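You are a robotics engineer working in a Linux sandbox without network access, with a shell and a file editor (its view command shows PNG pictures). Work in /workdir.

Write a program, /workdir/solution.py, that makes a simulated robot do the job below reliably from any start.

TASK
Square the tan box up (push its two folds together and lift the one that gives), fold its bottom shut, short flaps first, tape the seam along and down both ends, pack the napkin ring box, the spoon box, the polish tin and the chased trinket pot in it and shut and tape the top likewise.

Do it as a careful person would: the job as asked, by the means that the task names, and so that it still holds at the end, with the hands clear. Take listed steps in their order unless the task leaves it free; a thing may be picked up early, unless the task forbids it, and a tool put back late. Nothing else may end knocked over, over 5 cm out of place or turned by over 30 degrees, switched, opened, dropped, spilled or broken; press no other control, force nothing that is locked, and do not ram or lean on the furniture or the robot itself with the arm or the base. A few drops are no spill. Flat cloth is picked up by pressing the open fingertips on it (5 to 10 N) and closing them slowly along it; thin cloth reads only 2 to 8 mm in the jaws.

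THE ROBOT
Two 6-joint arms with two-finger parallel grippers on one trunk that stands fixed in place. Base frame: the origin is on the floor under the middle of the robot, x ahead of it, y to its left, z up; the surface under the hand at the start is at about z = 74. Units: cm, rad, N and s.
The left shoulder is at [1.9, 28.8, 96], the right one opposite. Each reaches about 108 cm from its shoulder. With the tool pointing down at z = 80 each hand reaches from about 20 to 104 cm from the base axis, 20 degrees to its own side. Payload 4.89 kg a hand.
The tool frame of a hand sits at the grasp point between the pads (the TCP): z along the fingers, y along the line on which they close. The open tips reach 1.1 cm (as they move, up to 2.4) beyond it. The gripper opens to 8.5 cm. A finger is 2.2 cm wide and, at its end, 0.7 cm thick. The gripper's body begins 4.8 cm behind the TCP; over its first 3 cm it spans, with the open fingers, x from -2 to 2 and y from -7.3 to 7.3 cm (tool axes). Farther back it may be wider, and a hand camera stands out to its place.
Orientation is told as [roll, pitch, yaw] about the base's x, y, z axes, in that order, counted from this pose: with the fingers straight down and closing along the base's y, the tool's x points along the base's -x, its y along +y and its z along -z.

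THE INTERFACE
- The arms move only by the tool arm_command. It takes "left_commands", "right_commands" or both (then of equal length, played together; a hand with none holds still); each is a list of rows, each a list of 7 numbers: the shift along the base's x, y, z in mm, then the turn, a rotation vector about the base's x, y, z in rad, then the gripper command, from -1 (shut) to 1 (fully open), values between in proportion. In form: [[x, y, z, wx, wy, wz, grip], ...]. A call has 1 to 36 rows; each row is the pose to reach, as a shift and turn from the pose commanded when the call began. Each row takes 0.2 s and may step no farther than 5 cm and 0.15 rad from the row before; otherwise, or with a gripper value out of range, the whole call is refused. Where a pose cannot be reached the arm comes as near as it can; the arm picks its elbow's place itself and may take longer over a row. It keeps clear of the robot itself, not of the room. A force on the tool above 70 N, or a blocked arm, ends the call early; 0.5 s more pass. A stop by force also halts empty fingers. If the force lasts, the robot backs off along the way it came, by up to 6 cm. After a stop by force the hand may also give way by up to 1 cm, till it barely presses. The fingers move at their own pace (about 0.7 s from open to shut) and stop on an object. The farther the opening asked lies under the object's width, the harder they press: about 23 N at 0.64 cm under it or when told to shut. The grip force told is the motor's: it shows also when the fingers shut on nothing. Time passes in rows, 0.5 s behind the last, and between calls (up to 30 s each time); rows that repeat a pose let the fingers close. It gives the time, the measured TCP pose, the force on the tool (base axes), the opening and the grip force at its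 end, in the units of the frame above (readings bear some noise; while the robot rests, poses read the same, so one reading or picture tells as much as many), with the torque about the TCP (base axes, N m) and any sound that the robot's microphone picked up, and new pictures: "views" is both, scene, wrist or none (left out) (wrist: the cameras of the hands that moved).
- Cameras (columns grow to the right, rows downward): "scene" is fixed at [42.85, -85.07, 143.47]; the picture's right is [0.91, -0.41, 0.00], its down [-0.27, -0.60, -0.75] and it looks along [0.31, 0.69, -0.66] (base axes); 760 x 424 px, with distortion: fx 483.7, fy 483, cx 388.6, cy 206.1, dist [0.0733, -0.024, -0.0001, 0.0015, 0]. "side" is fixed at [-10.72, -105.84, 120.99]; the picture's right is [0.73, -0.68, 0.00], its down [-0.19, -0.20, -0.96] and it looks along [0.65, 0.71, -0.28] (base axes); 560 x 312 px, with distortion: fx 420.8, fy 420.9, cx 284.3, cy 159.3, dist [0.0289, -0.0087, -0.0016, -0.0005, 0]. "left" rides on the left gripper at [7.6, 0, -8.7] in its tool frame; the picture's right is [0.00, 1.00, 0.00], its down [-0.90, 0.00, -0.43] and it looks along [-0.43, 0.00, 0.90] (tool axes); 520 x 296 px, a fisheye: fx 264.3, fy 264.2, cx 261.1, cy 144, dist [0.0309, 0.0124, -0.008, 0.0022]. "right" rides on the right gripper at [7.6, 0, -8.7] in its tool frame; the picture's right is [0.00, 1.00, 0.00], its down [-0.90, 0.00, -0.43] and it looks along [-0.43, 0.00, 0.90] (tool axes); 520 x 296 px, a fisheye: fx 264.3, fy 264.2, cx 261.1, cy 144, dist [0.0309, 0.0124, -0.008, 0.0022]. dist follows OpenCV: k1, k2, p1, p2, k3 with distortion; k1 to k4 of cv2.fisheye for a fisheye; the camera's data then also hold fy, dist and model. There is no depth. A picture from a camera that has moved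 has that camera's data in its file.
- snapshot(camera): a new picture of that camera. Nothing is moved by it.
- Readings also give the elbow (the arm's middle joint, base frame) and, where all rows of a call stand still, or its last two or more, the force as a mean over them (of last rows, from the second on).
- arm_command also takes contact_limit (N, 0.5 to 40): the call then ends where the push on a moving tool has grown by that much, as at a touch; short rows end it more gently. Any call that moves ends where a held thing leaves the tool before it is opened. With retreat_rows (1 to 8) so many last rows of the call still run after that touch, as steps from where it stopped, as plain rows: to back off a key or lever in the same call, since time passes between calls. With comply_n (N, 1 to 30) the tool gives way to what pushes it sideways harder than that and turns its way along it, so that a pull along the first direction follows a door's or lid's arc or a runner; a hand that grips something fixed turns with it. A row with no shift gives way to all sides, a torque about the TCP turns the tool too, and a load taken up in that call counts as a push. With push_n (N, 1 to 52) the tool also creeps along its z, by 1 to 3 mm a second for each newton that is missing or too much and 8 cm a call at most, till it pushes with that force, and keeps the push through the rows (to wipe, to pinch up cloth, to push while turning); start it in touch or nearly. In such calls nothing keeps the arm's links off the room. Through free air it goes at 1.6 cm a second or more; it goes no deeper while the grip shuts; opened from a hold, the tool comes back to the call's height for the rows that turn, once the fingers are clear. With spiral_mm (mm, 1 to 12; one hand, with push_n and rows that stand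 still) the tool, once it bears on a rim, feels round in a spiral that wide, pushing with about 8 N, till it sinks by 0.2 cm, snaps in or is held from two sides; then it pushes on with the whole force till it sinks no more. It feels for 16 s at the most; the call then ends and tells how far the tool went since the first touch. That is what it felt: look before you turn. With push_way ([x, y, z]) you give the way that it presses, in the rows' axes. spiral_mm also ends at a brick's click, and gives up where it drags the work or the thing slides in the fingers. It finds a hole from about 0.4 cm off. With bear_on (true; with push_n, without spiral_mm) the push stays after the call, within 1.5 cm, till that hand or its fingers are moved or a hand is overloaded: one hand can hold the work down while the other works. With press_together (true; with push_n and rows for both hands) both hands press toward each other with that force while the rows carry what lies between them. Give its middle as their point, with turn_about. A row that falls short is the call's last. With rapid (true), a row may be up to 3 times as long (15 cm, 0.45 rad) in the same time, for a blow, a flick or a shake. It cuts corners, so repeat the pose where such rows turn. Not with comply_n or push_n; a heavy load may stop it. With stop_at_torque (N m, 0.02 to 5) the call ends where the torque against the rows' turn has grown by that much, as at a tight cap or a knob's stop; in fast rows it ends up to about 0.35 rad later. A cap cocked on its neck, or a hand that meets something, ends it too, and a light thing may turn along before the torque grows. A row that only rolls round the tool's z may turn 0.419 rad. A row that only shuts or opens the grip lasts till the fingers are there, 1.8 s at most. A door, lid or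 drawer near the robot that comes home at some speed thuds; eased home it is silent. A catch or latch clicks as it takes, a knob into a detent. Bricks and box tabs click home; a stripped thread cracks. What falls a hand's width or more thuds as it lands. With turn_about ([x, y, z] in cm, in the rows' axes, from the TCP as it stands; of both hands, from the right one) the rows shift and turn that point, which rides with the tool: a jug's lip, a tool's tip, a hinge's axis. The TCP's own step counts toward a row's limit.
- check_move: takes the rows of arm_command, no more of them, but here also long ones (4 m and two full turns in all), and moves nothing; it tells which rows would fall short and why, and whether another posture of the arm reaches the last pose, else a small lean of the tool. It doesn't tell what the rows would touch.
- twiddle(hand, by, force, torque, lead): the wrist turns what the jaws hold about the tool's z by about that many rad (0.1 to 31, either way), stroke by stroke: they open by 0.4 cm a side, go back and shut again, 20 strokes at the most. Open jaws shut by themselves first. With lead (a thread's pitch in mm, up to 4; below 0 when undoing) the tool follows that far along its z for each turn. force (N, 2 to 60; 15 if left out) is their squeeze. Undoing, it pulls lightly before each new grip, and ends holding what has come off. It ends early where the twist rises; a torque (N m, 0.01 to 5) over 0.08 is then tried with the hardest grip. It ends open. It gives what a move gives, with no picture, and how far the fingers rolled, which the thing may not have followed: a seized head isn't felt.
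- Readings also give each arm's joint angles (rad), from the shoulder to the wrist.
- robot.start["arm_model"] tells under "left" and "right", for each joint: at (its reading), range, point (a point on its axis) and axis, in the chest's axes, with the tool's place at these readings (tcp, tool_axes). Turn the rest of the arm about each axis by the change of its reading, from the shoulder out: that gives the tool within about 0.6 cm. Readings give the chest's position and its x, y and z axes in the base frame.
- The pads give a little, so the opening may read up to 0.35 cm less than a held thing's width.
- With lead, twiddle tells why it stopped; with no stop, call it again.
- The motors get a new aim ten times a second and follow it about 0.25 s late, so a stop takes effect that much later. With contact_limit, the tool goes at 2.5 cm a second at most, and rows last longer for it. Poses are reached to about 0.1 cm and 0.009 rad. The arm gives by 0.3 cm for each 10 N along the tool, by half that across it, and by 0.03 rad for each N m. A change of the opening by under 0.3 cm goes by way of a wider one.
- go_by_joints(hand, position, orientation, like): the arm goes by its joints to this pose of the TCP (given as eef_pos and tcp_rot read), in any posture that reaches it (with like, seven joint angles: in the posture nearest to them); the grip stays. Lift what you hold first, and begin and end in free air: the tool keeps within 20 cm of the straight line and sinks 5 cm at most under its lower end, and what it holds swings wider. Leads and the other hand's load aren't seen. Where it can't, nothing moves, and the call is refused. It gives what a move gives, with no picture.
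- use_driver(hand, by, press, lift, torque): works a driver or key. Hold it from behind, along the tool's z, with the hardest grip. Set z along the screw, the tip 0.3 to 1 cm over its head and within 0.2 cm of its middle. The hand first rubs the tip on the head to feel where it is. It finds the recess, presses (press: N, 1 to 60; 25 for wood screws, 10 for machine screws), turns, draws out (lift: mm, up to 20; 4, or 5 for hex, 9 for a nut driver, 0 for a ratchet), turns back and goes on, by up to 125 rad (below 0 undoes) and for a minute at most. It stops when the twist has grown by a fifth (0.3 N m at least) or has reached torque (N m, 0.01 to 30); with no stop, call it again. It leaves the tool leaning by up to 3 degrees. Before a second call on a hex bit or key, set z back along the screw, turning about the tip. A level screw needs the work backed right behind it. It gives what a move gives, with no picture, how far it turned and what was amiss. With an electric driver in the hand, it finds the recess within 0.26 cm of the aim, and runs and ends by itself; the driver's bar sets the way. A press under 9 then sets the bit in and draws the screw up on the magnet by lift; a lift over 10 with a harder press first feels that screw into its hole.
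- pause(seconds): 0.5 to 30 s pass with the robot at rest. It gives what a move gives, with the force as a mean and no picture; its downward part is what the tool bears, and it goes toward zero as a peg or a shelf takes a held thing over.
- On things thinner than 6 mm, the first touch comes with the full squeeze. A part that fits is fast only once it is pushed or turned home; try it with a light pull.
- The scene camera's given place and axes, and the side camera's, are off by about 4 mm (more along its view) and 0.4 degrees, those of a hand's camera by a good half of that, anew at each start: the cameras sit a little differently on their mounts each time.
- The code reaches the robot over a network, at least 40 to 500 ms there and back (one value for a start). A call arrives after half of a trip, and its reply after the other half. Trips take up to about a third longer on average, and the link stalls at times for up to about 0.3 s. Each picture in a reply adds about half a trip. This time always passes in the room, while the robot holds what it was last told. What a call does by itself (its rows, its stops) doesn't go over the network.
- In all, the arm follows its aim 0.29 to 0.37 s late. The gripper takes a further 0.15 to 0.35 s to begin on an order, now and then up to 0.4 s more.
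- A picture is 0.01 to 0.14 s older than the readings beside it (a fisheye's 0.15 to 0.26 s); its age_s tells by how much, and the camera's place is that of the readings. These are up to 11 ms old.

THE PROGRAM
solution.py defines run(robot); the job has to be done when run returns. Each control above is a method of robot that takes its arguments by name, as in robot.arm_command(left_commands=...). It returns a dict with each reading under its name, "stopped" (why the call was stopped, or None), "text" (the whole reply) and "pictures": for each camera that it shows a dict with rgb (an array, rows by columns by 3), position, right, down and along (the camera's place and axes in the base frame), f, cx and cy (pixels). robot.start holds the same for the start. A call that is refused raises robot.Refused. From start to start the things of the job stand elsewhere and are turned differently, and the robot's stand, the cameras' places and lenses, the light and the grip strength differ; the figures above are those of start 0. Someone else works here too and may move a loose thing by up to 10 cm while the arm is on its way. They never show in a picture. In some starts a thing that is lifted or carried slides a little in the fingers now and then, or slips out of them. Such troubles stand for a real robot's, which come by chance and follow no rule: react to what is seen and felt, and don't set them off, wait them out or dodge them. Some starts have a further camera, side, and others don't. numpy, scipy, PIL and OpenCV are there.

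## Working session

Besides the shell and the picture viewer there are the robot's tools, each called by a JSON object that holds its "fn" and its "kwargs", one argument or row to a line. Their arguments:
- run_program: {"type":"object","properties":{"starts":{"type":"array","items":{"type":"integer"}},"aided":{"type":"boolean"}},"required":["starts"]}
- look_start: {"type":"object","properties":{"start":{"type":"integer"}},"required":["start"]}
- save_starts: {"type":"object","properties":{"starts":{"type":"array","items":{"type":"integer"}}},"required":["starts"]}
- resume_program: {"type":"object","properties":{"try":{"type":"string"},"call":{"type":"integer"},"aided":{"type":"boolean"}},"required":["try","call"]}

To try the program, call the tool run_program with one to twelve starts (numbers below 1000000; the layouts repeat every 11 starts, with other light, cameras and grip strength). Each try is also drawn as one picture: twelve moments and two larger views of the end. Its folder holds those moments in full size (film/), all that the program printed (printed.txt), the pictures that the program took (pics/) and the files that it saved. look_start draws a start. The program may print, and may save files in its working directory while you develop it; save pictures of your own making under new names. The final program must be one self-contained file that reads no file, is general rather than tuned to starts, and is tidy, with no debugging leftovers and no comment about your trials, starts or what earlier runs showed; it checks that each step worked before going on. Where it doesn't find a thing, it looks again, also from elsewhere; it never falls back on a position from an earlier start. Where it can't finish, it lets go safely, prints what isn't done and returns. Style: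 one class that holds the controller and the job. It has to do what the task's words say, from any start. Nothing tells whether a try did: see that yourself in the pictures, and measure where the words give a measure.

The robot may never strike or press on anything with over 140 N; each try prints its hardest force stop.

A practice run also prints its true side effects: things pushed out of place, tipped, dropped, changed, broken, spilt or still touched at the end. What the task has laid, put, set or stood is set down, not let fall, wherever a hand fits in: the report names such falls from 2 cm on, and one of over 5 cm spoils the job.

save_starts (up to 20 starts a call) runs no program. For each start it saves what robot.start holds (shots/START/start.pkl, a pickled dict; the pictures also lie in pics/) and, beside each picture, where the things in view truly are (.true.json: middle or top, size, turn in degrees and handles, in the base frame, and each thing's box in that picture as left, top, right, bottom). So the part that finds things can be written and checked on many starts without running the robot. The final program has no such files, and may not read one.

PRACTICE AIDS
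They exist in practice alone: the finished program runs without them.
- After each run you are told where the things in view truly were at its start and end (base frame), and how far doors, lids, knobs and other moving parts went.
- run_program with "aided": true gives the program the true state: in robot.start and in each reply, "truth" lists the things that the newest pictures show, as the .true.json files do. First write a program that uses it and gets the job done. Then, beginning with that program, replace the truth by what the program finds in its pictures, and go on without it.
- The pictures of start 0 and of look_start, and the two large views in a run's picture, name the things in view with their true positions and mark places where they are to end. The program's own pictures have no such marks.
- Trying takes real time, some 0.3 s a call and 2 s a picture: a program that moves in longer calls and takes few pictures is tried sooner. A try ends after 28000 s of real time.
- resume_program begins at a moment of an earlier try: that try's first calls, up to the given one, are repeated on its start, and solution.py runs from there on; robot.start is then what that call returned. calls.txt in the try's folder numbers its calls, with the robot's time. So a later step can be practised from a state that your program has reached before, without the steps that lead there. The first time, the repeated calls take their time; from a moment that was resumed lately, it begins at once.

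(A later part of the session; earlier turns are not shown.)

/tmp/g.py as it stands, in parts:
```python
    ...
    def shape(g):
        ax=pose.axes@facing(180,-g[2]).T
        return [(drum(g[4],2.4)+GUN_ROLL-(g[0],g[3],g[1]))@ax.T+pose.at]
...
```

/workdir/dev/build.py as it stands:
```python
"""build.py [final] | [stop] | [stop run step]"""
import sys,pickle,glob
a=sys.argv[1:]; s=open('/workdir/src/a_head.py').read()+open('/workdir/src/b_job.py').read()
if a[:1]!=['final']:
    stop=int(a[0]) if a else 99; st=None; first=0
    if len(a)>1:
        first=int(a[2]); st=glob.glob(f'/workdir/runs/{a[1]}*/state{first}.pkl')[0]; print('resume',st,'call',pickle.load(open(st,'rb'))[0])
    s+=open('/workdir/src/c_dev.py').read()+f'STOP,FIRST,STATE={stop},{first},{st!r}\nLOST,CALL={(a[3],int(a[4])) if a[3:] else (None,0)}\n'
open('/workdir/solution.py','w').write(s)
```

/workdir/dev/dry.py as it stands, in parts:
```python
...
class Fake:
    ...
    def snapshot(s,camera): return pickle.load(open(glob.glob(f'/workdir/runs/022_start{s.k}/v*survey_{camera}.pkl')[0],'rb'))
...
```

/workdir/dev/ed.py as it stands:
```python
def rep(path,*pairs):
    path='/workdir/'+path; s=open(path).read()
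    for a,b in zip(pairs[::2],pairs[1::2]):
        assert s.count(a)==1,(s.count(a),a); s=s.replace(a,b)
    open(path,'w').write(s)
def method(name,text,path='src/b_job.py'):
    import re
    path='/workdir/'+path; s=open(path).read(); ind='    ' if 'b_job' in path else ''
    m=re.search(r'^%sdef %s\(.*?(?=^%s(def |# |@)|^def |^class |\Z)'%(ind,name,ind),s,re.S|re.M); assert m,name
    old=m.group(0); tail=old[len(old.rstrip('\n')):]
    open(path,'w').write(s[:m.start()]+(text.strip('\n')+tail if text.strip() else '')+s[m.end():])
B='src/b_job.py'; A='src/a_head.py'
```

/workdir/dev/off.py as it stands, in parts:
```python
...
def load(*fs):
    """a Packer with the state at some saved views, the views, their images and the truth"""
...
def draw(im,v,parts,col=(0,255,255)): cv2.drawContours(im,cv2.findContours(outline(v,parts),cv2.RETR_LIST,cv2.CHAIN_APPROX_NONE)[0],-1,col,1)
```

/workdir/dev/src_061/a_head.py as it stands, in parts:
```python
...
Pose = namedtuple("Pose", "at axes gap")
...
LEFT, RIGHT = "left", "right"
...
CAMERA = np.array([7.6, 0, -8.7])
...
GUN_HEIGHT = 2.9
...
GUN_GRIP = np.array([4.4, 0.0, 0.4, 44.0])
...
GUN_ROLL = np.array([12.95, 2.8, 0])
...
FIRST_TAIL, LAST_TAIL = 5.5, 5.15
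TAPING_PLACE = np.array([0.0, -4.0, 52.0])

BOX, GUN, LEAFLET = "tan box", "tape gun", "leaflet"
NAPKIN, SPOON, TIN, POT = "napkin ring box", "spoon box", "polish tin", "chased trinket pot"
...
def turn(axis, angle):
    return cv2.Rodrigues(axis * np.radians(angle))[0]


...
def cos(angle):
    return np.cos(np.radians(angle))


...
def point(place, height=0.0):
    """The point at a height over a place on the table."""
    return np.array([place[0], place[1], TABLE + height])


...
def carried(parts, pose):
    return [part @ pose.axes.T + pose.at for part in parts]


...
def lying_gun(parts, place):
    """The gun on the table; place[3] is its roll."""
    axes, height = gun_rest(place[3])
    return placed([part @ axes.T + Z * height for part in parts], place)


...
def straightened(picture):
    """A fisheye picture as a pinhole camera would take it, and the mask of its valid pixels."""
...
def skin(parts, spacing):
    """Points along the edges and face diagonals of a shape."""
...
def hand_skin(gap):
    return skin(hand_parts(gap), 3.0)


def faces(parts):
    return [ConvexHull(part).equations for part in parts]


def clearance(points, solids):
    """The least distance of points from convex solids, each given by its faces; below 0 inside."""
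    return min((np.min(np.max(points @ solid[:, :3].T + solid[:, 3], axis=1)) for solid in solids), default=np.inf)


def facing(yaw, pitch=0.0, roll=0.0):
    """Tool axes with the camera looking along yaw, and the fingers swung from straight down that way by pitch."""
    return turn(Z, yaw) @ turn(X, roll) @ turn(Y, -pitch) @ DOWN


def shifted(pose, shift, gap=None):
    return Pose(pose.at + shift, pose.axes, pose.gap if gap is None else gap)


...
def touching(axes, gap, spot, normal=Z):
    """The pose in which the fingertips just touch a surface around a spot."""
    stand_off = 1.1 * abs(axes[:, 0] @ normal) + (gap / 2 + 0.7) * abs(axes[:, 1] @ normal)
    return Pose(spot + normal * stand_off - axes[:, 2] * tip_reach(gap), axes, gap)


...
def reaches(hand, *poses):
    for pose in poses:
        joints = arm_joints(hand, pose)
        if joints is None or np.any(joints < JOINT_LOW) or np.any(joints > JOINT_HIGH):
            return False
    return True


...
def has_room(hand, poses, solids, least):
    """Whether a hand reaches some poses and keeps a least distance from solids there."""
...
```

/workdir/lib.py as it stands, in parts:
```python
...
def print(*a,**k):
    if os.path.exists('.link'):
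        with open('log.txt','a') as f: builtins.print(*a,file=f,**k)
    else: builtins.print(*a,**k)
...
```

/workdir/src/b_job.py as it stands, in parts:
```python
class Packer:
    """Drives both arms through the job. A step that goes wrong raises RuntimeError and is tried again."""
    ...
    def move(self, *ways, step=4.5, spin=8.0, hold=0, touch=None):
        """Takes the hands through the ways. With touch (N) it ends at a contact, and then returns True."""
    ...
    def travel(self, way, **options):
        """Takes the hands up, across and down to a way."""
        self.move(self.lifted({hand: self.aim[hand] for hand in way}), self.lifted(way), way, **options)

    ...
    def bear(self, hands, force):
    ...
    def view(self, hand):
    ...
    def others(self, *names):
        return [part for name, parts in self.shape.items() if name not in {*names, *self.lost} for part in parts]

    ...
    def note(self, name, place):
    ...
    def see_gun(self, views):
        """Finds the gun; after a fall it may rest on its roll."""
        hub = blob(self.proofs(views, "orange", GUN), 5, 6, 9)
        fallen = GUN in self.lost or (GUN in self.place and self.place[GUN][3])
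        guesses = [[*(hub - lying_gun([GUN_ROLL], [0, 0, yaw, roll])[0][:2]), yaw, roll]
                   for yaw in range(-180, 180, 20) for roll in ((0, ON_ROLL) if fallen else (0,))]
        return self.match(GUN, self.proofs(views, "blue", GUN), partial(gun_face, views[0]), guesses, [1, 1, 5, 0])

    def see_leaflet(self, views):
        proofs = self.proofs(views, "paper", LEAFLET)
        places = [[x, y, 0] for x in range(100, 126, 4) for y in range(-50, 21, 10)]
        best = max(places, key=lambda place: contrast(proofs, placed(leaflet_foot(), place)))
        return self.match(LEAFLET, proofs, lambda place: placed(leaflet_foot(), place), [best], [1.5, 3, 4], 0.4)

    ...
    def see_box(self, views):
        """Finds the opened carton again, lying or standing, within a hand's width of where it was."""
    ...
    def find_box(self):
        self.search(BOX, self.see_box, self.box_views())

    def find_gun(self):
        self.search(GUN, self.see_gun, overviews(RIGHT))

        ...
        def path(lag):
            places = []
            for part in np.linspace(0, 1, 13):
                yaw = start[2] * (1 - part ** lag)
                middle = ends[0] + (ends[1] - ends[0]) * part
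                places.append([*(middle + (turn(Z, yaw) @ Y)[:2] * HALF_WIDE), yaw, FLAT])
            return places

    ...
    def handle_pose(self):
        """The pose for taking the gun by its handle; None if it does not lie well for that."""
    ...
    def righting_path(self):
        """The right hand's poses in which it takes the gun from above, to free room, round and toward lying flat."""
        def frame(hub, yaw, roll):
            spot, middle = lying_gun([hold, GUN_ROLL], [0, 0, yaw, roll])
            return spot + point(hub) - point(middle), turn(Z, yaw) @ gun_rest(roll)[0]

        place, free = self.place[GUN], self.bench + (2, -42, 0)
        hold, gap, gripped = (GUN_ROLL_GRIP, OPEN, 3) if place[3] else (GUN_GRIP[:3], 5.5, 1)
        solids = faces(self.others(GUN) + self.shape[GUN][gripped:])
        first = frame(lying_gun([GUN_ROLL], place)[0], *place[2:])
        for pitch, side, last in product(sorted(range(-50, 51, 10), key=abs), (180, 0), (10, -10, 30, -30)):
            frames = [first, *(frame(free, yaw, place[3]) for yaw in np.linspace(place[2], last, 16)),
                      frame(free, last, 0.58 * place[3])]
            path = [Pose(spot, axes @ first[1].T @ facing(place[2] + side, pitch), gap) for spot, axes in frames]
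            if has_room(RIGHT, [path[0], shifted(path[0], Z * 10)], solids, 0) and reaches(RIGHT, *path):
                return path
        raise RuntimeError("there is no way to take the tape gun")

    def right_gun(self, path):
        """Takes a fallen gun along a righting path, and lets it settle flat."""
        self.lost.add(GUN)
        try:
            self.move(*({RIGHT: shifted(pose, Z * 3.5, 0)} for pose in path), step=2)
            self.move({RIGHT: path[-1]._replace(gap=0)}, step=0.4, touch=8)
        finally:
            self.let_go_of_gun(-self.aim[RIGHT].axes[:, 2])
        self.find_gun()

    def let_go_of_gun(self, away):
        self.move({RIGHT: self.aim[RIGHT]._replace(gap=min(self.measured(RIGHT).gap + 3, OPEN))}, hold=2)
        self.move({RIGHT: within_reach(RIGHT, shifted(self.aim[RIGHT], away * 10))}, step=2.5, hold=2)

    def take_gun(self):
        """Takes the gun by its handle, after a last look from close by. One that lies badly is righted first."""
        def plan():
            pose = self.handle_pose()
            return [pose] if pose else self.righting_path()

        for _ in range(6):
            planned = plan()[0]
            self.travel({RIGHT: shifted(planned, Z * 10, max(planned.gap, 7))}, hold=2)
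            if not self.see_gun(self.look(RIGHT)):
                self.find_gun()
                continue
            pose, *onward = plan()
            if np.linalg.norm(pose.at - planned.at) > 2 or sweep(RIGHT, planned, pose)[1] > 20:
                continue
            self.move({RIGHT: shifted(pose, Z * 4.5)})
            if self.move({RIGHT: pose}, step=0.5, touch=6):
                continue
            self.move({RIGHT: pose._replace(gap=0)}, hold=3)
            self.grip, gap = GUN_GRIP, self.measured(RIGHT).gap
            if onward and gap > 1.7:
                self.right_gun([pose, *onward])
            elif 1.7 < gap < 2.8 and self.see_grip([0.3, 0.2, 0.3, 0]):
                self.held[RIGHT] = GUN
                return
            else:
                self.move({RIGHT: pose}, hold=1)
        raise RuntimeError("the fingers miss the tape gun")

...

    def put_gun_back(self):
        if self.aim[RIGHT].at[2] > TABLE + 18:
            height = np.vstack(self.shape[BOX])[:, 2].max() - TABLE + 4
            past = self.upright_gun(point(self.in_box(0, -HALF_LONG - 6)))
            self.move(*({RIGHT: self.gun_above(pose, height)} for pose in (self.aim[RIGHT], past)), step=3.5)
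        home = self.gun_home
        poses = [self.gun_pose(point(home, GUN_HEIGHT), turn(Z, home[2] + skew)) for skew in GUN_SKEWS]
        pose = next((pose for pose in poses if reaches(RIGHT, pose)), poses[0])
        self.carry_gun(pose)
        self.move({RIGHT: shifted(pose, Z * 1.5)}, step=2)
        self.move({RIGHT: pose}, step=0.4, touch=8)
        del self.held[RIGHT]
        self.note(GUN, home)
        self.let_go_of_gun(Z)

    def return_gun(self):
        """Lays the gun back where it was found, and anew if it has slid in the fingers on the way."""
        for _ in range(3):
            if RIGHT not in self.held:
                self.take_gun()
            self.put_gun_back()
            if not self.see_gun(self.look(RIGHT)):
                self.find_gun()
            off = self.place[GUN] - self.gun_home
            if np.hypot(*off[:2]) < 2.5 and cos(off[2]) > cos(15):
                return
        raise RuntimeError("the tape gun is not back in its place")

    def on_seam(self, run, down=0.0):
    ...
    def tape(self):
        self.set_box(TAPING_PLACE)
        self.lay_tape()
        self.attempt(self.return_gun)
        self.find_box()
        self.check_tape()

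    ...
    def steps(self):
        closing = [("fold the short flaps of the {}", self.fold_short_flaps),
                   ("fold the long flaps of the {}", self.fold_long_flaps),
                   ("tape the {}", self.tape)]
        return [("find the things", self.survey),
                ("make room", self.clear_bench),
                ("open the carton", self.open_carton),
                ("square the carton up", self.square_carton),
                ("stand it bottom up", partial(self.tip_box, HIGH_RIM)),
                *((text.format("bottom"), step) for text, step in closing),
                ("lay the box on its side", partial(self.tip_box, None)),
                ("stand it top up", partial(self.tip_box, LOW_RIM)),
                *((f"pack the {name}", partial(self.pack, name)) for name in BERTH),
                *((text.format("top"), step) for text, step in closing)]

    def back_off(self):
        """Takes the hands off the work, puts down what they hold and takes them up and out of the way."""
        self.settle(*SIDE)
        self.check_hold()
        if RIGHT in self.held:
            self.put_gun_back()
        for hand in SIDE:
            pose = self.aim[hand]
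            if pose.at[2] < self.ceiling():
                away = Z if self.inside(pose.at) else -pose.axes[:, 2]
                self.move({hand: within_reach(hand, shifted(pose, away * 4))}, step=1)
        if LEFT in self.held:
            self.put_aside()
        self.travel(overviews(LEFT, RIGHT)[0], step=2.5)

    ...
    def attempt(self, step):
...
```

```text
truly, at the start (base frame, cm): tan box middle [76.5, -2.5, 74.2], turned -90.0 degrees; napkin ring box middle [79.1, 32.4, 76.2], turned 133.0 degrees; tan box inside top [71.5, -2.5, 81.8], turned -90.0 degrees; spoon box middle [65.6, 31.2, 75.3], turned 130.0 degrees; polish tin middle [75.6, 16.8, 75.5], turned 123.0 degrees; chased trinket pot middle [95.1, 10.9, 75.9], turned -151.0 degrees; tan box back bottom flap middle [67.1, -17.5, 75.1], turned to 0.0 degrees (shut 90.0, open 0.0); tan box right bottom flap middle [67.5, -21.0, 74.4], turned to -0.0 degrees (shut 90.0, open 0.0); tan box back wall middle [76.5, -17.5, 75.1], turned to 178.0 degrees (shut 90.0, open 0.0); tan box front bottom flap middle [67.1, -2.5, 74.2], turned to 0.0 degrees (shut 90.0, open 0.0); tan box right wall middle [76.5, -21.0, 74.4], turned to 2.0 degrees (shut 90.0, open 0.0); tan box left bottom flap middle [67.5, 1.0, 74.8], turned to 0.0 degrees (shut 90.0, open 0.0); tan box left wall middle [76.5, 1.0, 74.8], turned to 2.0 degrees (shut 90.0, open 0.0); tan box back top flap middle [85.9, -17.5, 75.1], turned to 0.0 degrees (shut 90.0, open 0.0); blue tape gun middle [78.9, -43.6, 76.9], turned 10.0 degrees; tan box front top flap middle [85.9, -2.5, 74.2], turned to 0.0 degrees (shut 90.0, open 0.0)
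truly, at the end (base frame, cm): tan box middle [78.0, -4.0, 79.7], turned -38.0 degrees; napkin ring box middle [71.0, -12.2, 76.9], turned -38.0 degrees; tan box inside top [73.2, -10.0, 74.8], turned -38.0 degrees; spoon box middle [77.2, -8.8, 76.0], turned 138.0 degrees; polish tin middle [69.1, -3.5, 76.2], turned -100.0 degrees; chased trinket pot middle [77.7, -17.1, 76.6], turned -174.0 degrees; tan box left top flap middle [67.4, -5.5, 84.9], turned to 90.0 degrees (shut 90.0, open 0.0); tan box right top flap middle [79.0, -14.6, 84.9], turned to 90.0 degrees (shut 90.0, open 0.0); tan box left wall middle [64.4, -3.1, 79.7], turned to 89.8 degrees (shut 90.0, open 0.0); tan box front top flap middle [75.6, -7.0, 85.3], turned to 90.3 degrees (shut 90.0, open 0.0); tan box back top flap middle [70.8, -13.1, 85.3], turned to 90.2 degrees (shut 90.0, open 0.0); tan box right wall middle [82.0, -17.0, 79.7], turned to 89.8 degrees (shut 90.0, open 0.0); blue tape gun middle [79.1, -44.0, 76.9], turned 9.0 degrees; tan box back wall middle [68.5, -16.1, 79.7], turned to 90.2 degrees (shut 90.0, open 0.0); tan box left bottom flap middle [67.4, -5.5, 74.5], turned to 89.7 degrees (shut 90.0, open 0.0); tan box right bottom flap middle [79.0, -14.6, 74.5], turned to 89.7 degrees (shut 90.0, open 0.0)
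truly, parts that move: tan box back bottom flap turns from 90 (shut) to 0 (open) degrees: 0 at the start, 0 to 90.8 on the way, 90 at the end; tan box right bottom flap turns from 90 (shut) to 0 (open) degrees: -0 at the start, -0 to 153 on the way, 89.7 at the end; tan box back wall turns from 90 (shut) to 0 (open) degrees: 178 at the start, 45 to 178 on the way, 90.2 at the end; tan box front bottom flap turns from 90 (shut) to 0 (open) degrees: 0 at the start, -0.1 to 90.9 on the way, 90 at the end; tan box right wall turns from 90 (shut) to 0 (open) degrees: 2 at the start, 2 to 135 on the way, 89.8 at the end; tan box left bottom flap turns from 90 (shut) to 0 (open) degrees: 0 at the start, 0 to 164 on the way, 89.7 at the end; tan box left wall turns from 90 (shut) to 0 (open) degrees: 2 at the start, 2 to 135 on the way, 89.8 at the end; tan box back top flap turns from 90 (shut) to 0 (open) degrees: 0 at the start, 0 to 90.4 on the way, 90.2 at the end
Trying again, because the polish tin slipped out of the fingers.
Trying again, because the polish tin slipped out of the fingers.
Trying again, because the polish tin slipped out of the fingers.
Trying again, because the napkin ring box slipped out of the fingers.
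Trying again, because the tape gun slipped out of the fingers.
The box is packed, and taped at the bottom and the top.

start 118: the program ran to its end; ended at 1052 s after 439 calls; force stops 0; side effects: none; picture: runs/062_start118/film.png
truly, at the start (base frame, cm): tan box middle [75.8, -21.1, 74.2], turned -94.0 degrees; napkin ring box middle [102.1, -3.0, 76.2], turned -158.0 degrees; tan box inside top [70.9, -20.7, 81.8], turned -94.0 degrees; spoon box middle [88.2, 7.2, 75.3], turned 161.0 degrees; polish tin middle [71.3, 4.8, 75.5], turned -92.0 degrees; chased trinket pot middle [85.9, -3.5, 75.9], turned 14.0 degrees; tan box right bottom flap middle [65.5, -38.8, 74.4], turned to -0.0 degrees (shut 90.0, open 0.0); tan box back bottom flap middle [65.3, -35.3, 75.1], turned to 0.0 degrees (shut 90.0, open 0.0); tan box right wall middle [74.4, -39.5, 74.4], turned to 2.0 degrees (shut 90.0, open 0.0); tan box back wall middle [74.7, -36.0, 75.1], turned to 178.0 degrees (shut 90.0, open 0.0); tan box front bottom flap middle [66.4, -20.4, 74.2], turned to 0.0 degrees (shut 90.0, open 0.0); tan box right top flap middle [83.4, -40.2, 74.4], turned to -0.0 degrees (shut 90.0, open 0.0); tan box back top flap middle [84.0, -36.7, 75.1], turned to 0.0 degrees (shut 90.0, open 0.0); tan box left bottom flap middle [67.1, -16.9, 74.8], turned to 0.0 degrees (shut 90.0, open 0.0); tan box left wall middle [76.1, -17.6, 74.8], turned to 2.0 degrees (shut 90.0, open 0.0)
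truly, at the end (base frame, cm): tan box middle [77.3, -6.1, 79.7], turned -38.0 degrees; napkin ring box middle [69.4, -14.5, 76.9], turned 142.0 degrees; tan box inside top [72.6, -12.2, 74.8], turned -38.0 degrees; spoon box middle [76.9, -11.1, 76.0], turned -41.0 degrees; polish tin middle [67.9, -5.7, 76.2], turned 63.0 degrees; chased trinket pot middle [77.0, -19.6, 76.6], turned -30.0 degrees; tan box left top flap middle [66.9, -7.7, 84.9], turned to 90.0 degrees (shut 90.0, open 0.0); tan box right top flap middle [78.5, -16.8, 84.9], turned to 90.0 degrees (shut 90.0, open 0.0); tan box left wall middle [63.8, -5.4, 79.7], turned to 88.8 degrees (shut 90.0, open 0.0); tan box front top flap middle [74.9, -9.1, 85.3], turned to 90.3 degrees (shut 90.0, open 0.0); tan box back top flap middle [70.4, -15.4, 85.3], turned to 90.2 degrees (shut 90.0, open 0.0); tan box right wall middle [81.5, -19.1, 79.7], turned to 88.8 degrees (shut 90.0, open 0.0); tan box back wall middle [68.1, -18.4, 79.7], turned to 91.2 degrees (shut 90.0, open 0.0); tan box left bottom flap middle [66.9, -7.7, 74.5], turned to 89.7 degrees (shut 90.0, open 0.0); leaflet middle [107.4, -34.2, 87.3], turned -88.0 degrees; tan box right bottom flap middle [78.5, -16.8, 74.5], turned to 89.7 degrees (shut 90.0, open 0.0)
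truly, parts that move: tan box right bottom flap turns from 90 (shut) to 0 (open) degrees: -0 at the start, -0 to 166.2 on the way, 89.7 at the end; tan box back bottom flap turns from 90 (shut) to 0 (open) degrees: 0 at the start, 0 to 90.6 on the way, 90 at the end; tan box right wall turns from 90 (shut) to 0 (open) degrees: 2 at the start, 2 to 135 on the way, 88.8 at the end; tan box back wall turns from 90 (shut) to 0 (open) degrees: 178 at the start, 45 to 178 on the way, 91.2 at the end; tan box front bottom flap turns from 90 (shut) to 0 (open) degrees: 0 at the start, -0.2 to 90.4 on the way, 90 at the end; tan box right top flap turns from 90 (shut) to 0 (open) degrees: -0 at the start, -0 to 146.6 on the way, 90 at the end; tan box back top flap turns from 90 (shut) to 0 (open) degrees: 0 at the start, 0 to 90.3 on the way, 90.2 at the end; tan box left bottom flap turns from 90 (shut) to 0 (open) degrees: 0 at the start, 0 to 150.8 on the way, 89.7 at the end
Trying again, because the tape gun slipped out of the fingers.
Trying again, because the tape gun slipped out of the fingers.
The box is packed, and taped at the bottom and the top.

start 119: the program ran to its end; ended at 849 s after 355 calls; force stops 0; side effects: none; picture: runs/062_start119/film.png
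truly, at the start (base frame, cm): tan box middle [81.5, -12.5, 74.2], turned -90.0 degrees; napkin ring box middle [92.8, 5.6, 76.2], turned -109.0 degrees; tan box inside top [76.5, -12.5, 81.8], turned -90.0 degrees; spoon box middle [73.9, 26.4, 75.3], turned 142.0 degrees; polish tin middle [85.1, 23.8, 75.5], turned 87.0 degrees; chased trinket pot middle [72.3, 2.1, 75.9], turned 171.0 degrees; tan box back bottom flap middle [72.1, -27.5, 75.1], turned to 0.0 degrees (shut 90.0, open 0.0); tan box right bottom flap middle [72.5, -31.0, 74.4], turned to -0.0 degrees (shut 90.0, open 0.0); tan box front bottom flap middle [72.1, -12.5, 74.2], turned to 0.0 degrees (shut 90.0, open 0.0); tan box left bottom flap middle [72.5, -9.0, 74.8], turned to 0.0 degrees (shut 90.0, open 0.0); tan box back wall middle [81.5, -27.5, 75.1], turned to 178.0 degrees (shut 90.0, open 0.0); tan box right wall middle [81.5, -31.0, 74.4], turned to 2.0 degrees (shut 90.0, open 0.0); tan box left wall middle [81.5, -9.0, 74.8], turned to 2.0 degrees (shut 90.0, open 0.0)
truly, at the end (base frame, cm): tan box middle [78.3, -4.8, 79.7], turned -38.0 degrees; napkin ring box middle [71.1, -13.1, 76.9], turned -38.0 degrees; tan box inside top [73.6, -10.9, 74.8], turned -38.0 degrees; spoon box middle [77.6, -10.2, 76.0], turned 138.0 degrees; polish tin middle [69.1, -4.8, 76.2], turned -131.0 degrees; chased trinket pot middle [78.0, -18.3, 76.6], turned 148.0 degrees; tan box left top flap middle [67.8, -6.4, 84.9], turned to 90.0 degrees (shut 90.0, open 0.0); tan box right top flap middle [79.4, -15.4, 84.9], turned to 90.0 degrees (shut 90.0, open 0.0); tan box left wall middle [64.8, -4.1, 79.7], turned to 89.7 degrees (shut 90.0, open 0.0); tan box front top flap middle [76.0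, -7.8, 85.3], turned to 90.3 degrees (shut 90.0, open 0.0); tan box back top flap middle [71.3, -14.0, 85.3], turned to 90.2 degrees (shut 90.0, open 0.0); tan box right wall middle [82.5, -17.8, 79.7], turned to 89.7 degrees (shut 90.0, open 0.0); tan box back wall middle [68.9, -17.0, 79.7], turned to 90.3 degrees (shut 90.0, open 0.0); tan box left bottom flap middle [67.8, -6.4, 74.5], turned to 89.7 degrees (shut 90.0, open 0.0); blue tape gun middle [83.4, -53.9, 76.9], turned 9.0 degrees; tan box right bottom flap middle [79.4, -15.4, 74.5], turned to 89.7 degrees (shut 90.0, open 0.0)
truly, parts that move: tan box back bottom flap turns from 90 (shut) to 0 (open) degrees: 0 at the start, 0 to 90.8 on the way, 90 at the end; tan box right bottom flap turns from 90 (shut) to 0 (open) degrees: -0 at the start, -0 to 163.5 on the way, 89.7 at the end; tan box front bottom flap turns from 90 (shut) to 0 (open) degrees: 0 at the start, -0.1 to 90.8 on the way, 90 at the end; tan box left bottom flap turns from 90 (shut) to 0 (open) degrees: 0 at the start, 0 to 153.1 on the way, 89.7 at the end; tan box back wall turns from 90 (shut) to 0 (open) degrees: 178 at the start, 45 to 178 on the way, 90.3 at the end; tan box right wall turns from 90 (shut) to 0 (open) degrees: 2 at the start, 2 to 135 on the way, 89.7 at the end; tan box left wall turns from 90 (shut) to 0 (open) degrees: 2 at the start, 2 to 135 on the way, 89.7 at the end; tan box left top flap turns from 90 (shut) to 0 (open) degrees: 0 at the start, 0 to 146 on the way, 90 at the end
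The box is packed, and taped at the bottom and the top.

start 120: the program ran to its end; ended at 964 s after 407 calls; force stops 0; side effects: none; picture: runs/062_start120/film.png
truly, at the start (base frame, cm): tan box middle [79.2, -6.0, 74.2], turned -75.0 degrees; napkin ring box middle [96.1, 35.7, 76.2], turned 145.0 degrees; tan box inside top [74.4, -7.3, 81.8], turned -75.0 degrees; spoon box middle [78.9, 12.0, 75.3], turned 179.0 degrees; polish tin middle [77.0, 41.2, 75.5], turned -23.0 degrees; chased trinket pot middle [87.7, 20.8, 75.9], turned 177.0 degrees; tan box back bottom flap middle [74.1, -22.9, 75.1], turned to 0.0 degrees (shut 90.0, open 0.0); tan box front bottom flap middle [70.1, -8.4, 74.2], turned to 0.0 degrees (shut 90.0, open 0.0); tan box left bottom flap middle [69.6, -4.9, 74.8], turned to 0.0 degrees (shut 90.0, open 0.0); tan box right bottom flap middle [75.4, -26.2, 74.4], turned to -0.0 degrees (shut 90.0, open 0.0); tan box back wall middle [83.1, -20.4, 75.1], turned to 178.0 degrees (shut 90.0, open 0.0)
truly, at the end (base frame, cm): tan box middle [78.1, -5.5, 79.7], turned -39.0 degrees; napkin ring box middle [71.0, -14.8, 76.9], turned 141.0 degrees; tan box inside top [73.3, -11.5, 74.8], turned -39.0 degrees; spoon box middle [76.3, -10.7, 76.0], turned 141.0 degrees; polish tin middle [68.8, -5.2, 76.2], turned 96.0 degrees; chased trinket pot middle [77.9, -19.1, 76.6], turned 132.0 degrees; tan box left top flap middle [67.6, -6.9, 84.9], turned to 90.0 degrees (shut 90.0, open 0.0)
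truly, parts that move: tan box back bottom flap turns from 90 (shut) to 0 (open) degrees: 0 at the start, 0 to 90.7 on the way, 90 at the end; tan box front bottom flap turns from 90 (shut) to 0 (open) degrees: 0 at the start, -0.1 to 90.7 on the way, 90 at the end; tan box left bottom flap turns from 90 (shut) to 0 (open) degrees: 0 at the start, 0 to 166.6 on the way, 89.7 at the end; tan box right bottom flap turns from 90 (shut) to 0 (open) degrees: -0 at the start, -0 to 143.7 on the way, 89.7 at the end; tan box back wall turns from 90 (shut) to 0 (open) degrees: 178 at the start, 45 to 178 on the way, 90.2 at the end; tan box left top flap turns from 90 (shut) to 0 (open) degrees: 0 at the start, 0 to 146.4 on the way, 90 at the end; tan box left wall turns from 90 (shut) to 0 (open) degrees: 2 at the start, 2 to 135 on the way, 89.8 at the end; tan box front top flap turns from 90 (shut) to 0 (open) degrees: 0 at the start, -0.3 to 90.3 on the way, 90.3 at the end
Trying again, because the polish tin slipped out of the fingers.
Trying again, because the tape gun slipped out of the fingers.
Trying again, because there is no way to take the tape gun.
Trying again, because there is no way to take the tape gun.
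Trying again, because there is no way to take the tape gun.
Trying again, because there is no way to take the tape gun.
Trying again, because there is no way to take the tape gun.
Trying again, because there is no way to take the tape gun.
Trying again, because there is no way to take the tape gun.
Stopped, because there is no way to take the tape gun. Not done: tape the top.

start 121: the program ran to its end; ended at 857 s after 369 calls; force stops 0; side effects: none; picture: runs/062_start121/film.png
truly, at the start (base frame, cm): tan box middle [86.0, -28.5, 74.2], turned -118.0 degrees; napkin ring box middle [66.2, -5.4, 76.2], turned 68.0 degrees; tan box inside top [81.6, -26.2, 81.8], turned -118.0 degrees; spoon box middle [86.0, -3.7, 75.3], turned -119.0 degrees; polish tin middle [73.1, 17.5, 75.5], turned 70.0 degrees; chased trinket pot middle [85.9, 13.8, 75.9], turned -24.0 degrees; tan box back bottom flap middle [70.7, -37.3, 75.1], turned to 0.0 degrees (shut 90.0, open 0.0); tan box right bottom flap middle [69.3, -40.6, 74.4], turned to -0.0 degrees (shut 90.0, open 0.0); tan box back wall middle [78.9, -41.8, 75.1], turned to 178.0 degrees (shut 90.0, open 0.0); tan box front bottom flap middle [77.7, -24.1, 74.2], turned to 0.0 degrees (shut 90.0, open 0.0); tan box left bottom flap middle [79.7, -21.2, 74.8], turned to 0.0 degrees (shut 90.0, open 0.0); tan box back top flap middle [87.2, -46.2, 75.1], turned to 0.0 degrees (shut 90.0, open 0.0); tan box left wall middle [87.6, -25.4, 74.8], turned to 2.0 degrees (shut 90.0, open 0.0); tan box front top flap middle [94.3, -32.9, 74.2], turned to 0.0 degrees (shut 90.0, open 0.0); tan box left top flap middle [95.6, -29.7, 74.8], turned to 0.0 degrees (shut 90.0, open 0.0)
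truly, at the end (base frame, cm): tan box middle [77.7, -5.0, 79.7], turned -37.0 degrees; napkin ring box middle [70.8, -13.4, 76.9], turned 143.0 degrees; spoon box middle [76.7, -10.1, 76.0], turned 141.0 degrees; polish tin middle [68.5, -4.8, 76.2], turned -133.0 degrees; chased trinket pot middle [77.6, -18.3, 76.6], turned -63.0 degrees; tan box left top flap middle [67.2, -6.6, 84.9], turned to 90.2 degrees (shut 90.0, open 0.0); tan box right top flap middle [78.9, -15.5, 84.9], turned to 90.1 degrees (shut 90.0, open 0.0); tan box left wall middle [64.2, -4.3, 79.7], turned to 90.2 degrees (shut 90.0, open 0.0); tan box back top flap middle [70.7, -14.1, 85.3], turned to 90.2 degrees (shut 90.0, open 0.0); tan box front top flap middle [75.4, -8.0, 85.3], turned to 90.3 degrees (shut 90.0, open 0.0); tan box right wall middle [81.9, -17.9, 79.7], turned to 90.2 degrees (shut 90.0, open 0.0); tan box back wall middle [68.4, -17.1, 79.7], turned to 89.8 degrees (shut 90.0, open 0.0); tan box left bottom flap middle [67.2, -6.6, 74.5], turned to 89.7 degrees (shut 90.0, open 0.0); tan box right bottom flap middle [78.9, -15.5, 74.5], turned to 89.7 degrees (shut 90.0, open 0.0); tan box back bottom flap middle [70.7, -14.1, 74.2], turned to 90.0 degrees (shut 90.0, open 0.0); tan box front bottom flap middle [75.4, -8.0, 74.2], turned to 90.0 degrees (shut 90.0, open 0.0)
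truly, parts that move: tan box back bottom flap turns from 90 (shut) to 0 (open) degrees: 0 at the start, 0 to 90.8 on the way, 90 at the end; tan box right bottom flap turns from 90 (shut) to 0 (open) degrees: -0 at the start, -0 to 152.9 on the way, 89.7 at the end; tan box back wall turns from 90 (shut) to 0 (open) degrees: 178 at the start, 45 to 178 on the way, 89.8 at the end; tan box front bottom flap turns from 90 (shut) to 0 (open) degrees: 0 at the start, -0.1 to 90.8 on the way, 90 at the end; tan box left bottom flap turns from 90 (shut) to 0 (open) degrees: 0 at the start, 0 to 163.5 on the way, 89.7 at the end; tan box back top flap turns from 90 (shut) to 0 (open) degrees: 0 at the start, 0 to 90.3 on the way, 90.2 at the end; tan box left wall turns from 90 (shut) to 0 (open) degrees: 2 at the start, 2 to 135 on the way, 90.2 at the end; tan box front top flap turns from 90 (shut) to 0 (open) degrees: 0 at the start, -0.1 to 90.3 on the way, 90.3 at the end
The box is packed, and taped at the bottom and the top.
```

```bash
cd /workdir; cp solution.py dev/final_062.py; ls runs/062_start120/pics/*.png | tail -36 | xargs -n1 basename | tr '\n' ' '; tail -75 runs/062_start120/calls.txt | awk '{printf "%s:%s:%s ",$1,$2,substr($4,1,1)}'
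```

```text
274_left.png 276_left.png 278_left.png 292_left.png 294_left.png 295_right.png 298_left.png 311_left.png 313_left.png 314_right.png 324_left.png 325_right.png 335_left.png 336_right.png 346_left.png 347_right.png 354_right.png 359_right.png 363_right.png 401_left.png 402_right.png 404_right.png 407_left.png 408_right.png 411_left.png 412_right.png 415_left.png 416_right.png 419_left.png 420_right.png 430_left.png 431_right.png 440_left.png 441_right.png 452_left.png 453_right.png 333:814.8:a 334:818.4:a 335:821.8:a 336:825.8:a 337:827.4:a 338:829.2:a 339:831.2:a 340:833.6:a 341:836.0:a 342:837.9:a 343:841.3:a 344:843.1:a 345:847.2:a 346:848.0:a 347:849.8:a 348:855.3:a 349:858.3:a 350:858.4:s 351:858.6:s 352:861.8:a 353:861.9:s 354:865.1:a 355:868.1:a 356:868.2:s 357:868.4:s 358:871.3:a 359:874.3:a 360:874.4:s 361:874.5:s 362:877.4:a 363:880.4:a 364:880.5:s 365:880.7:s 366:883.8:a 367:886.8:a 368:886.8:s 369:887.0:s 370:889.8:a 371:892.4:a 372:894.2:a 373:895.8:a 374:897.3:a 375:898.9:a 376:903.3:a 377:906.3:a 378:906.4:s 379:906.6:s 380:909.4:a 381:912.0:a 382:913.7:a 383:915.3:a 384:916.8:a 385:918.4:a 386:922.8:a 387:925.7:a 388:925.8:s 389:926.0:s 390:928.6:a 391:931.2:a 392:933.0:a 393:934.8:a 394:937.0:a 395:938.6:a 396:940.2:a 397:944.6:a 398:947.6:a 399:947.6:s 400:947.8:s 401:950.6:a 402:953.2:a 403:955.0:a 404:956.6:a 405:958.1:a 406:959.7:a 407:964.1:a 
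```

View /workdir/runs/062_start120/film.png

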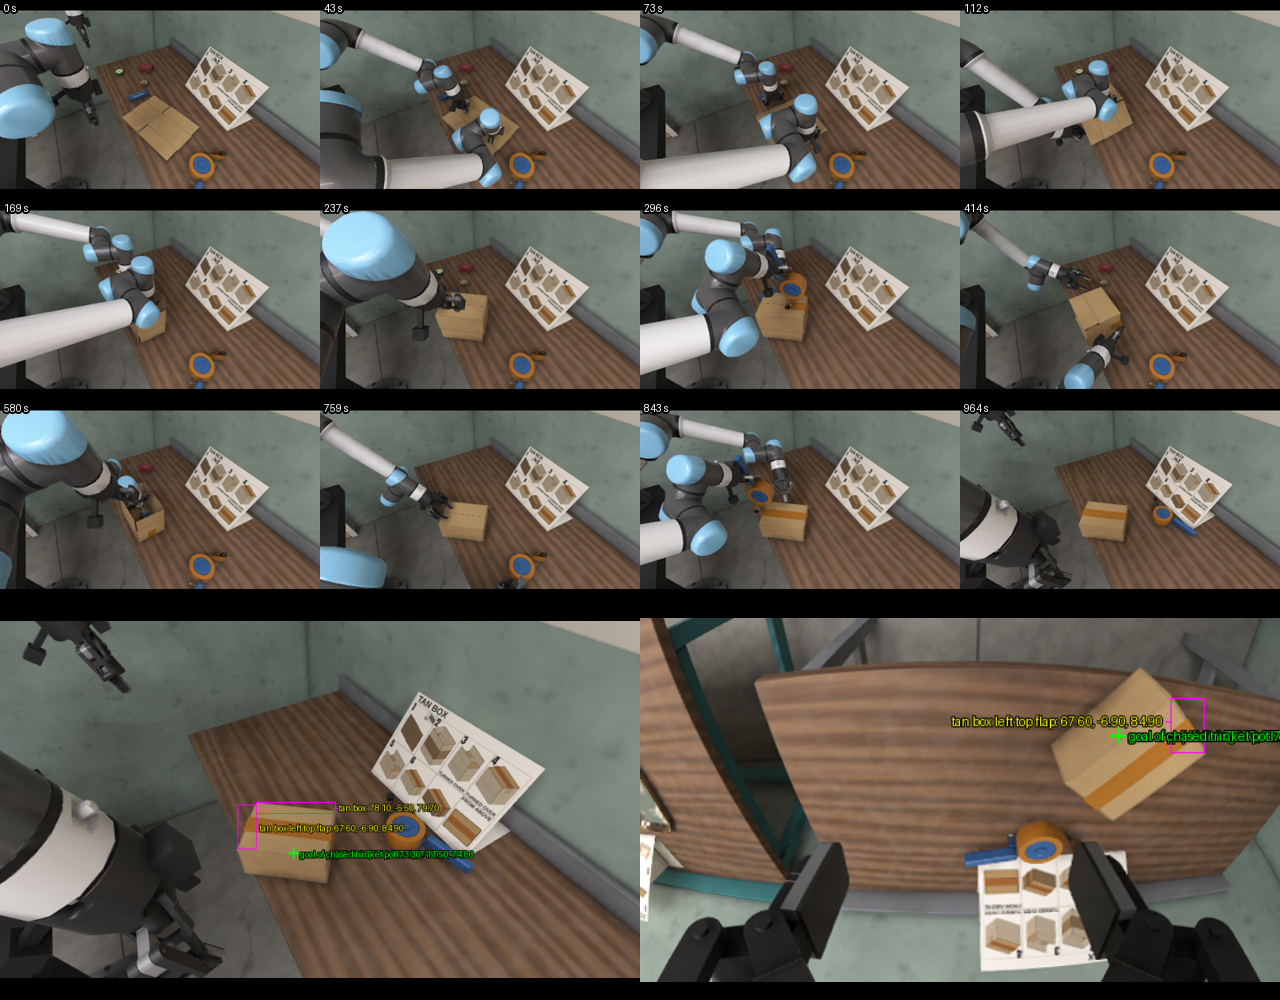

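```bash
cd /workdir && cat >> dev/off.py <<'E'
def pics(j,run,*names):
    """views from the pictures of a final-build run"""
    import json; V=[]
    for n in names:
        f=f'/workdir/runs/{run}/pics/{n}'; p=json.load(open(f+'.json')); p['rgb']=cv2.imread(f+'.png')[...,::-1]; h=n.split('_')[1]
        C=np.column_stack([p[k] for k in('right','down','along')]); ax=C@np.array([[0,1,0],[-.9,0,-.43],[-.43,0,.9]])
        j.robot=type('R',(),{'snapshot':staticmethod(lambda camera:{'pictures':{h:p}})}); j.measured=lambda _:Pose(p['position']-ax@CAMERA,ax,8.5); V.append(j.view(h))
    return V
E
cat > dev/t_g.py <<'E'
from off import *
j=Packer.__new__(Packer); n,st=pickle.load(open('/workdir/runs/061_start109/state16.pkl','rb')); j.__dict__.update(st); j.wood={}
R='062_start120'; V=pics(j,R,'002_left','003_right'); print(j.place[LEAFLET],j.see_leaflet(V),j.place[LEAFLET])
j.note(BOX,[*j.place[BOX][:4],90,90,90,90]); j.lost={GUN}; print(j.see_box(pics(j,R,'401_left','402_right')),j.place[BOX])
V=pics(j,R,'404_right'); print(j.see_gun(V),j.place[GUN],j.gun_home,j.bench)
st.update(wood=j.wood,place=j.place,shape=j.shape,lost=set()); pickle.dump((353,st),open(f'/workdir/runs/{R}/state18.pkl','wb'))
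im=np.uint8(straightened(j.robot.snapshot(0)['pictures']['right'])[0][...,::-1]).copy()
for k in (GUN,LEAFLET,BOX): draw(im,V[0],j.shape[k])
cv2.imwrite('/tmp/g.png',cv2.resize(im[100:400,330:630],None,fx=2.4,fy=2.4))
place=j.place[GUN]; spot=lying_gun([GUN_GRIP[:3]],place)[0]; solids=faces(j.others(GUN)+j.shape[GUN][1:]); print(spot)
for side in (180,0):
  for roll in (0,-15,15,-30,30):
    o=[]
    for pitch in range(-50,51,20):
        p=Pose(spot,facing(place[2]+side,pitch,roll),5.5); pts=carried([hand_skin(5.5)],p)[0]
        o.append('%d:%s%.1f/%.1f'%(pitch,'R' if reaches(RIGHT,p,shifted(p,Z*10)) else '-',clearance(pts,solids),clearance(pts+Z*10,solids)))
    print(side,roll,*o)
E
python3 dev/t_g.py
```

```text
[120.59 -15.72  -4.9 ] True [120.45 -16.54  -4.28]
True [ 73.33 -12.06  51.36   0.    90.    90.    90.    90.  ]
True [110.07 -35.17 104.77 -90.  ] [ 74.06 -53.12  25.71   0.  ] [73.5 -7.   0. ]
[108.64 -31.33  78.92]
180 0 -50:--3.6/-1.1 -30:--3.2/0.0 -10:--2.8/0.6 10:--2.4/1.0 30:--2.0/1.4 50:--2.2/-1.1
180 -15 -50:--4.2/-1.9 -30:--4.4/-1.7 -10:--4.3/-0.8 10:--3.4/0.0 30:--2.9/0.5 50:--2.7/-1.4
180 15 -50:--2.9/0.4 -30:--2.4/1.1 -10:--1.8/1.6 10:--2.1/1.8 30:--2.2/1.5 50:--2.3/-1.1
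180 -30 -50:--4.9/-3.1 -30:--5.9/-2.8 -10:--5.6/-2.7 10:--5.3/-1.9 30:--4.4/-1.0 50:--3.5/-1.6
180 30 -50:--1.9/1.2 -30:--1.3/1.3 -10:--1.3/1.2 10:--1.2/1.2 30:--2.2/0.9 50:--2.2/-1.1
0 0 -50:--2.2/1.5 -30:--2.1/1.4 -10:--2.4/1.0 10:--2.8/0.6 30:--3.2/0.0 50:--3.6/-1.1
0 -15 -50:--2.3/1.7 -30:--2.2/1.9 -10:--1.7/1.8 10:--1.8/1.6 30:--2.4/1.1 50:--2.9/0.4
0 15 -50:--2.7/0.8 -30:--2.9/0.5 -10:--3.4/0.0 10:--4.3/-0.8 30:--4.4/-1.7 50:--4.2/-1.9
0 -30 -50:--2.2/1.1 -30:--2.2/1.3 -10:--1.2/1.2 10:--1.3/1.2 30:--1.3/1.3 50:--1.9/1.2
0 30 -50:--3.5/-0.1 -30:--4.4/-1.0 -10:--5.3/-1.9 10:--5.6/-2.7 30:--5.9/-2.8 50:--4.9/-3.1
```

View /tmp/g.png

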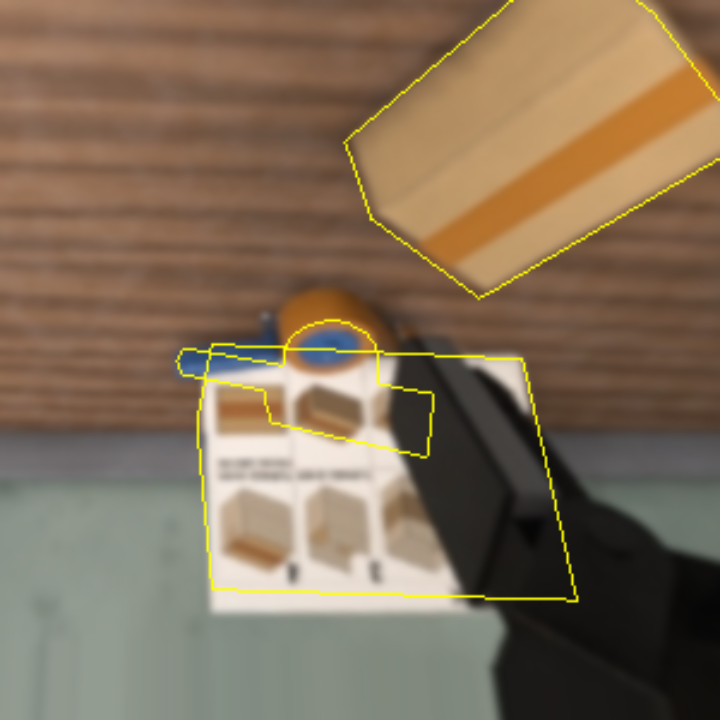

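```bash
cd /workdir && cp -r src dev/src_062 && python3 - <<'E'
import sys; sys.path.insert(0,'dev')
from ed import *
rep(A,'TAPING_PLACE = np.array([0.0, -4.0, 52.0])\n','TAPING_PLACE = np.array([0.0, -4.0, 52.0])\nRIGHTING_PLACE = np.array([2.0, -42.0, 0.0])\n')
rep(B,'''        """The right hand's poses in which it takes the gun from above, to free room, round and toward lying flat."""''',
'''        """The right hand's poses, if any, that take the gun from above, to free room, round and toward lying flat."""''',
'self.bench + (2, -42, 0)','self.bench + RIGHTING_PLACE',
'''                return path
        raise RuntimeError("there is no way to take the tape gun")
''','''                return path
        return []

    def slide_gun(self):
        """Slides a gun that cannot be gripped toward free room, with the shut fingertips on its roll."""
        def cost(shift):
            room = sum(min(clearance(rim + shift * part, solids), 1) for part in (0.25, 0.5, 1))
            return np.linalg.norm(spot + shift - point(self.bench + RIGHTING_PLACE)) - 5 * room

        def free(pose):
            return has_room(RIGHT, [shifted(pose, above), pose, shifted(pose, best)], solids, 0.5)

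        rim, solids = skin(self.shape[GUN], 2.0), faces(self.others(GUN))
        spot = point(lying_gun([GUN_ROLL], self.place[GUN])[0], 2 * GUN_HEIGHT)
        above = Z * (rim[:, 2].max() + 1.5 - spot[2])
        best = min((turn(Z, yaw) @ X * 12 for yaw in range(0, 360, 15)), key=cost)
        leans = product(range(0, 51, 10), (0, 30, -30, 60, -60, 90, -90))
        start = next(filter(free, (touching(facing(yaw, pitch), 0, spot) for pitch, yaw in leans)), None)
        if start is None:
            raise RuntimeError("there is no way to take the tape gun")
        self.lost.add(GUN)
        self.travel({RIGHT: shifted(start, above)}, hold=1)
        if self.move({RIGHT: shifted(start, -Z * 2)}, step=0.4, touch=4):
            self.bear([RIGHT], 10)
            self.move({RIGHT: shifted(self.aim[RIGHT], best)}, step=0.5, touch=20)
        self.find_gun()
''','''        for _ in range(6):
            planned = plan()[0]
''','''        for _ in range(8):
            if not plan():
                self.slide_gun()
                continue
            planned = plan()[0]
''','''            pose, *onward = plan()
            if np.linalg.norm(pose.at - planned.at) > 2 or''','''            pose, *onward = plan() or [None]
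            if pose is None or np.linalg.norm(pose.at - planned.at) > 2 or''',
'''    def put_gun_back(self):
''','''    def put_gun_back(self):
        """Lays the gun where it was found, if the right hand holds it."""
        if RIGHT not in self.held:
            return
''','''        if RIGHT in self.held:
            self.put_gun_back()
''','''        self.put_gun_back()
''','self.attempt(self.return_gun)','self.attempt(self.put_gun_back)',
'''                   ("tape the {}", self.tape)]''','''                   ("tape the {}", self.tape),
                   ("put the tape gun back after the {}", self.return_gun)]''')
method('return_gun','''
    def return_gun(self):
        """Sees that the gun lies where it was found, and fetches it if it has slid or fallen on the way there."""
        for _ in range(4):
            self.find_gun()
            off = self.place[GUN] - self.gun_home
            if np.hypot(*off[:2]) < 2.5 and cos(off[2]) > cos(15) and not off[3]:
                return
            self.take_gun()
            self.put_gun_back()
            self.find_box()
        raise RuntimeError("the tape gun is not back in its place")
''')
E
cat > dev/t_h.py <<'E'
from off import *
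# how well does the overview place the laid-back gun, compared with the close look?
j=Packer.__new__(Packer); j.__dict__.update(pickle.load(open('/workdir/runs/062_start120/state18.pkl','rb'))[1])
print([(i,t) for i,(t,_) in enumerate(j.steps()) if 'tape' in t], j.handle_pose(), j.righting_path())
j.travel=lambda w,**k:print('travel',w[RIGHT].at,w[RIGHT].axes[:,2]); j.bear=lambda *a:0; j.find_gun=lambda:0; j.aim={}
def mv(w,**k): j.aim.update(w); print(w[RIGHT].at); return True
j.move=mv; j.slide_gun()
E
python3 dev/t_h.py; python3 dev/build.py 99 062_start120 18
```

```text
[(7, 'tape the bottom'), (8, 'put the tape gun back after the bottom'), (17, 'tape the top'), (18, 'put the tape gun back after the top')] None []
travel [105.19 -22.54  94.75] [ 0.64  0.   -0.77]
[105.19 -22.54  80.36]
[ 94.79 -28.54  80.36]
resume /workdir/runs/062_start120/state18.pkl call 353
```

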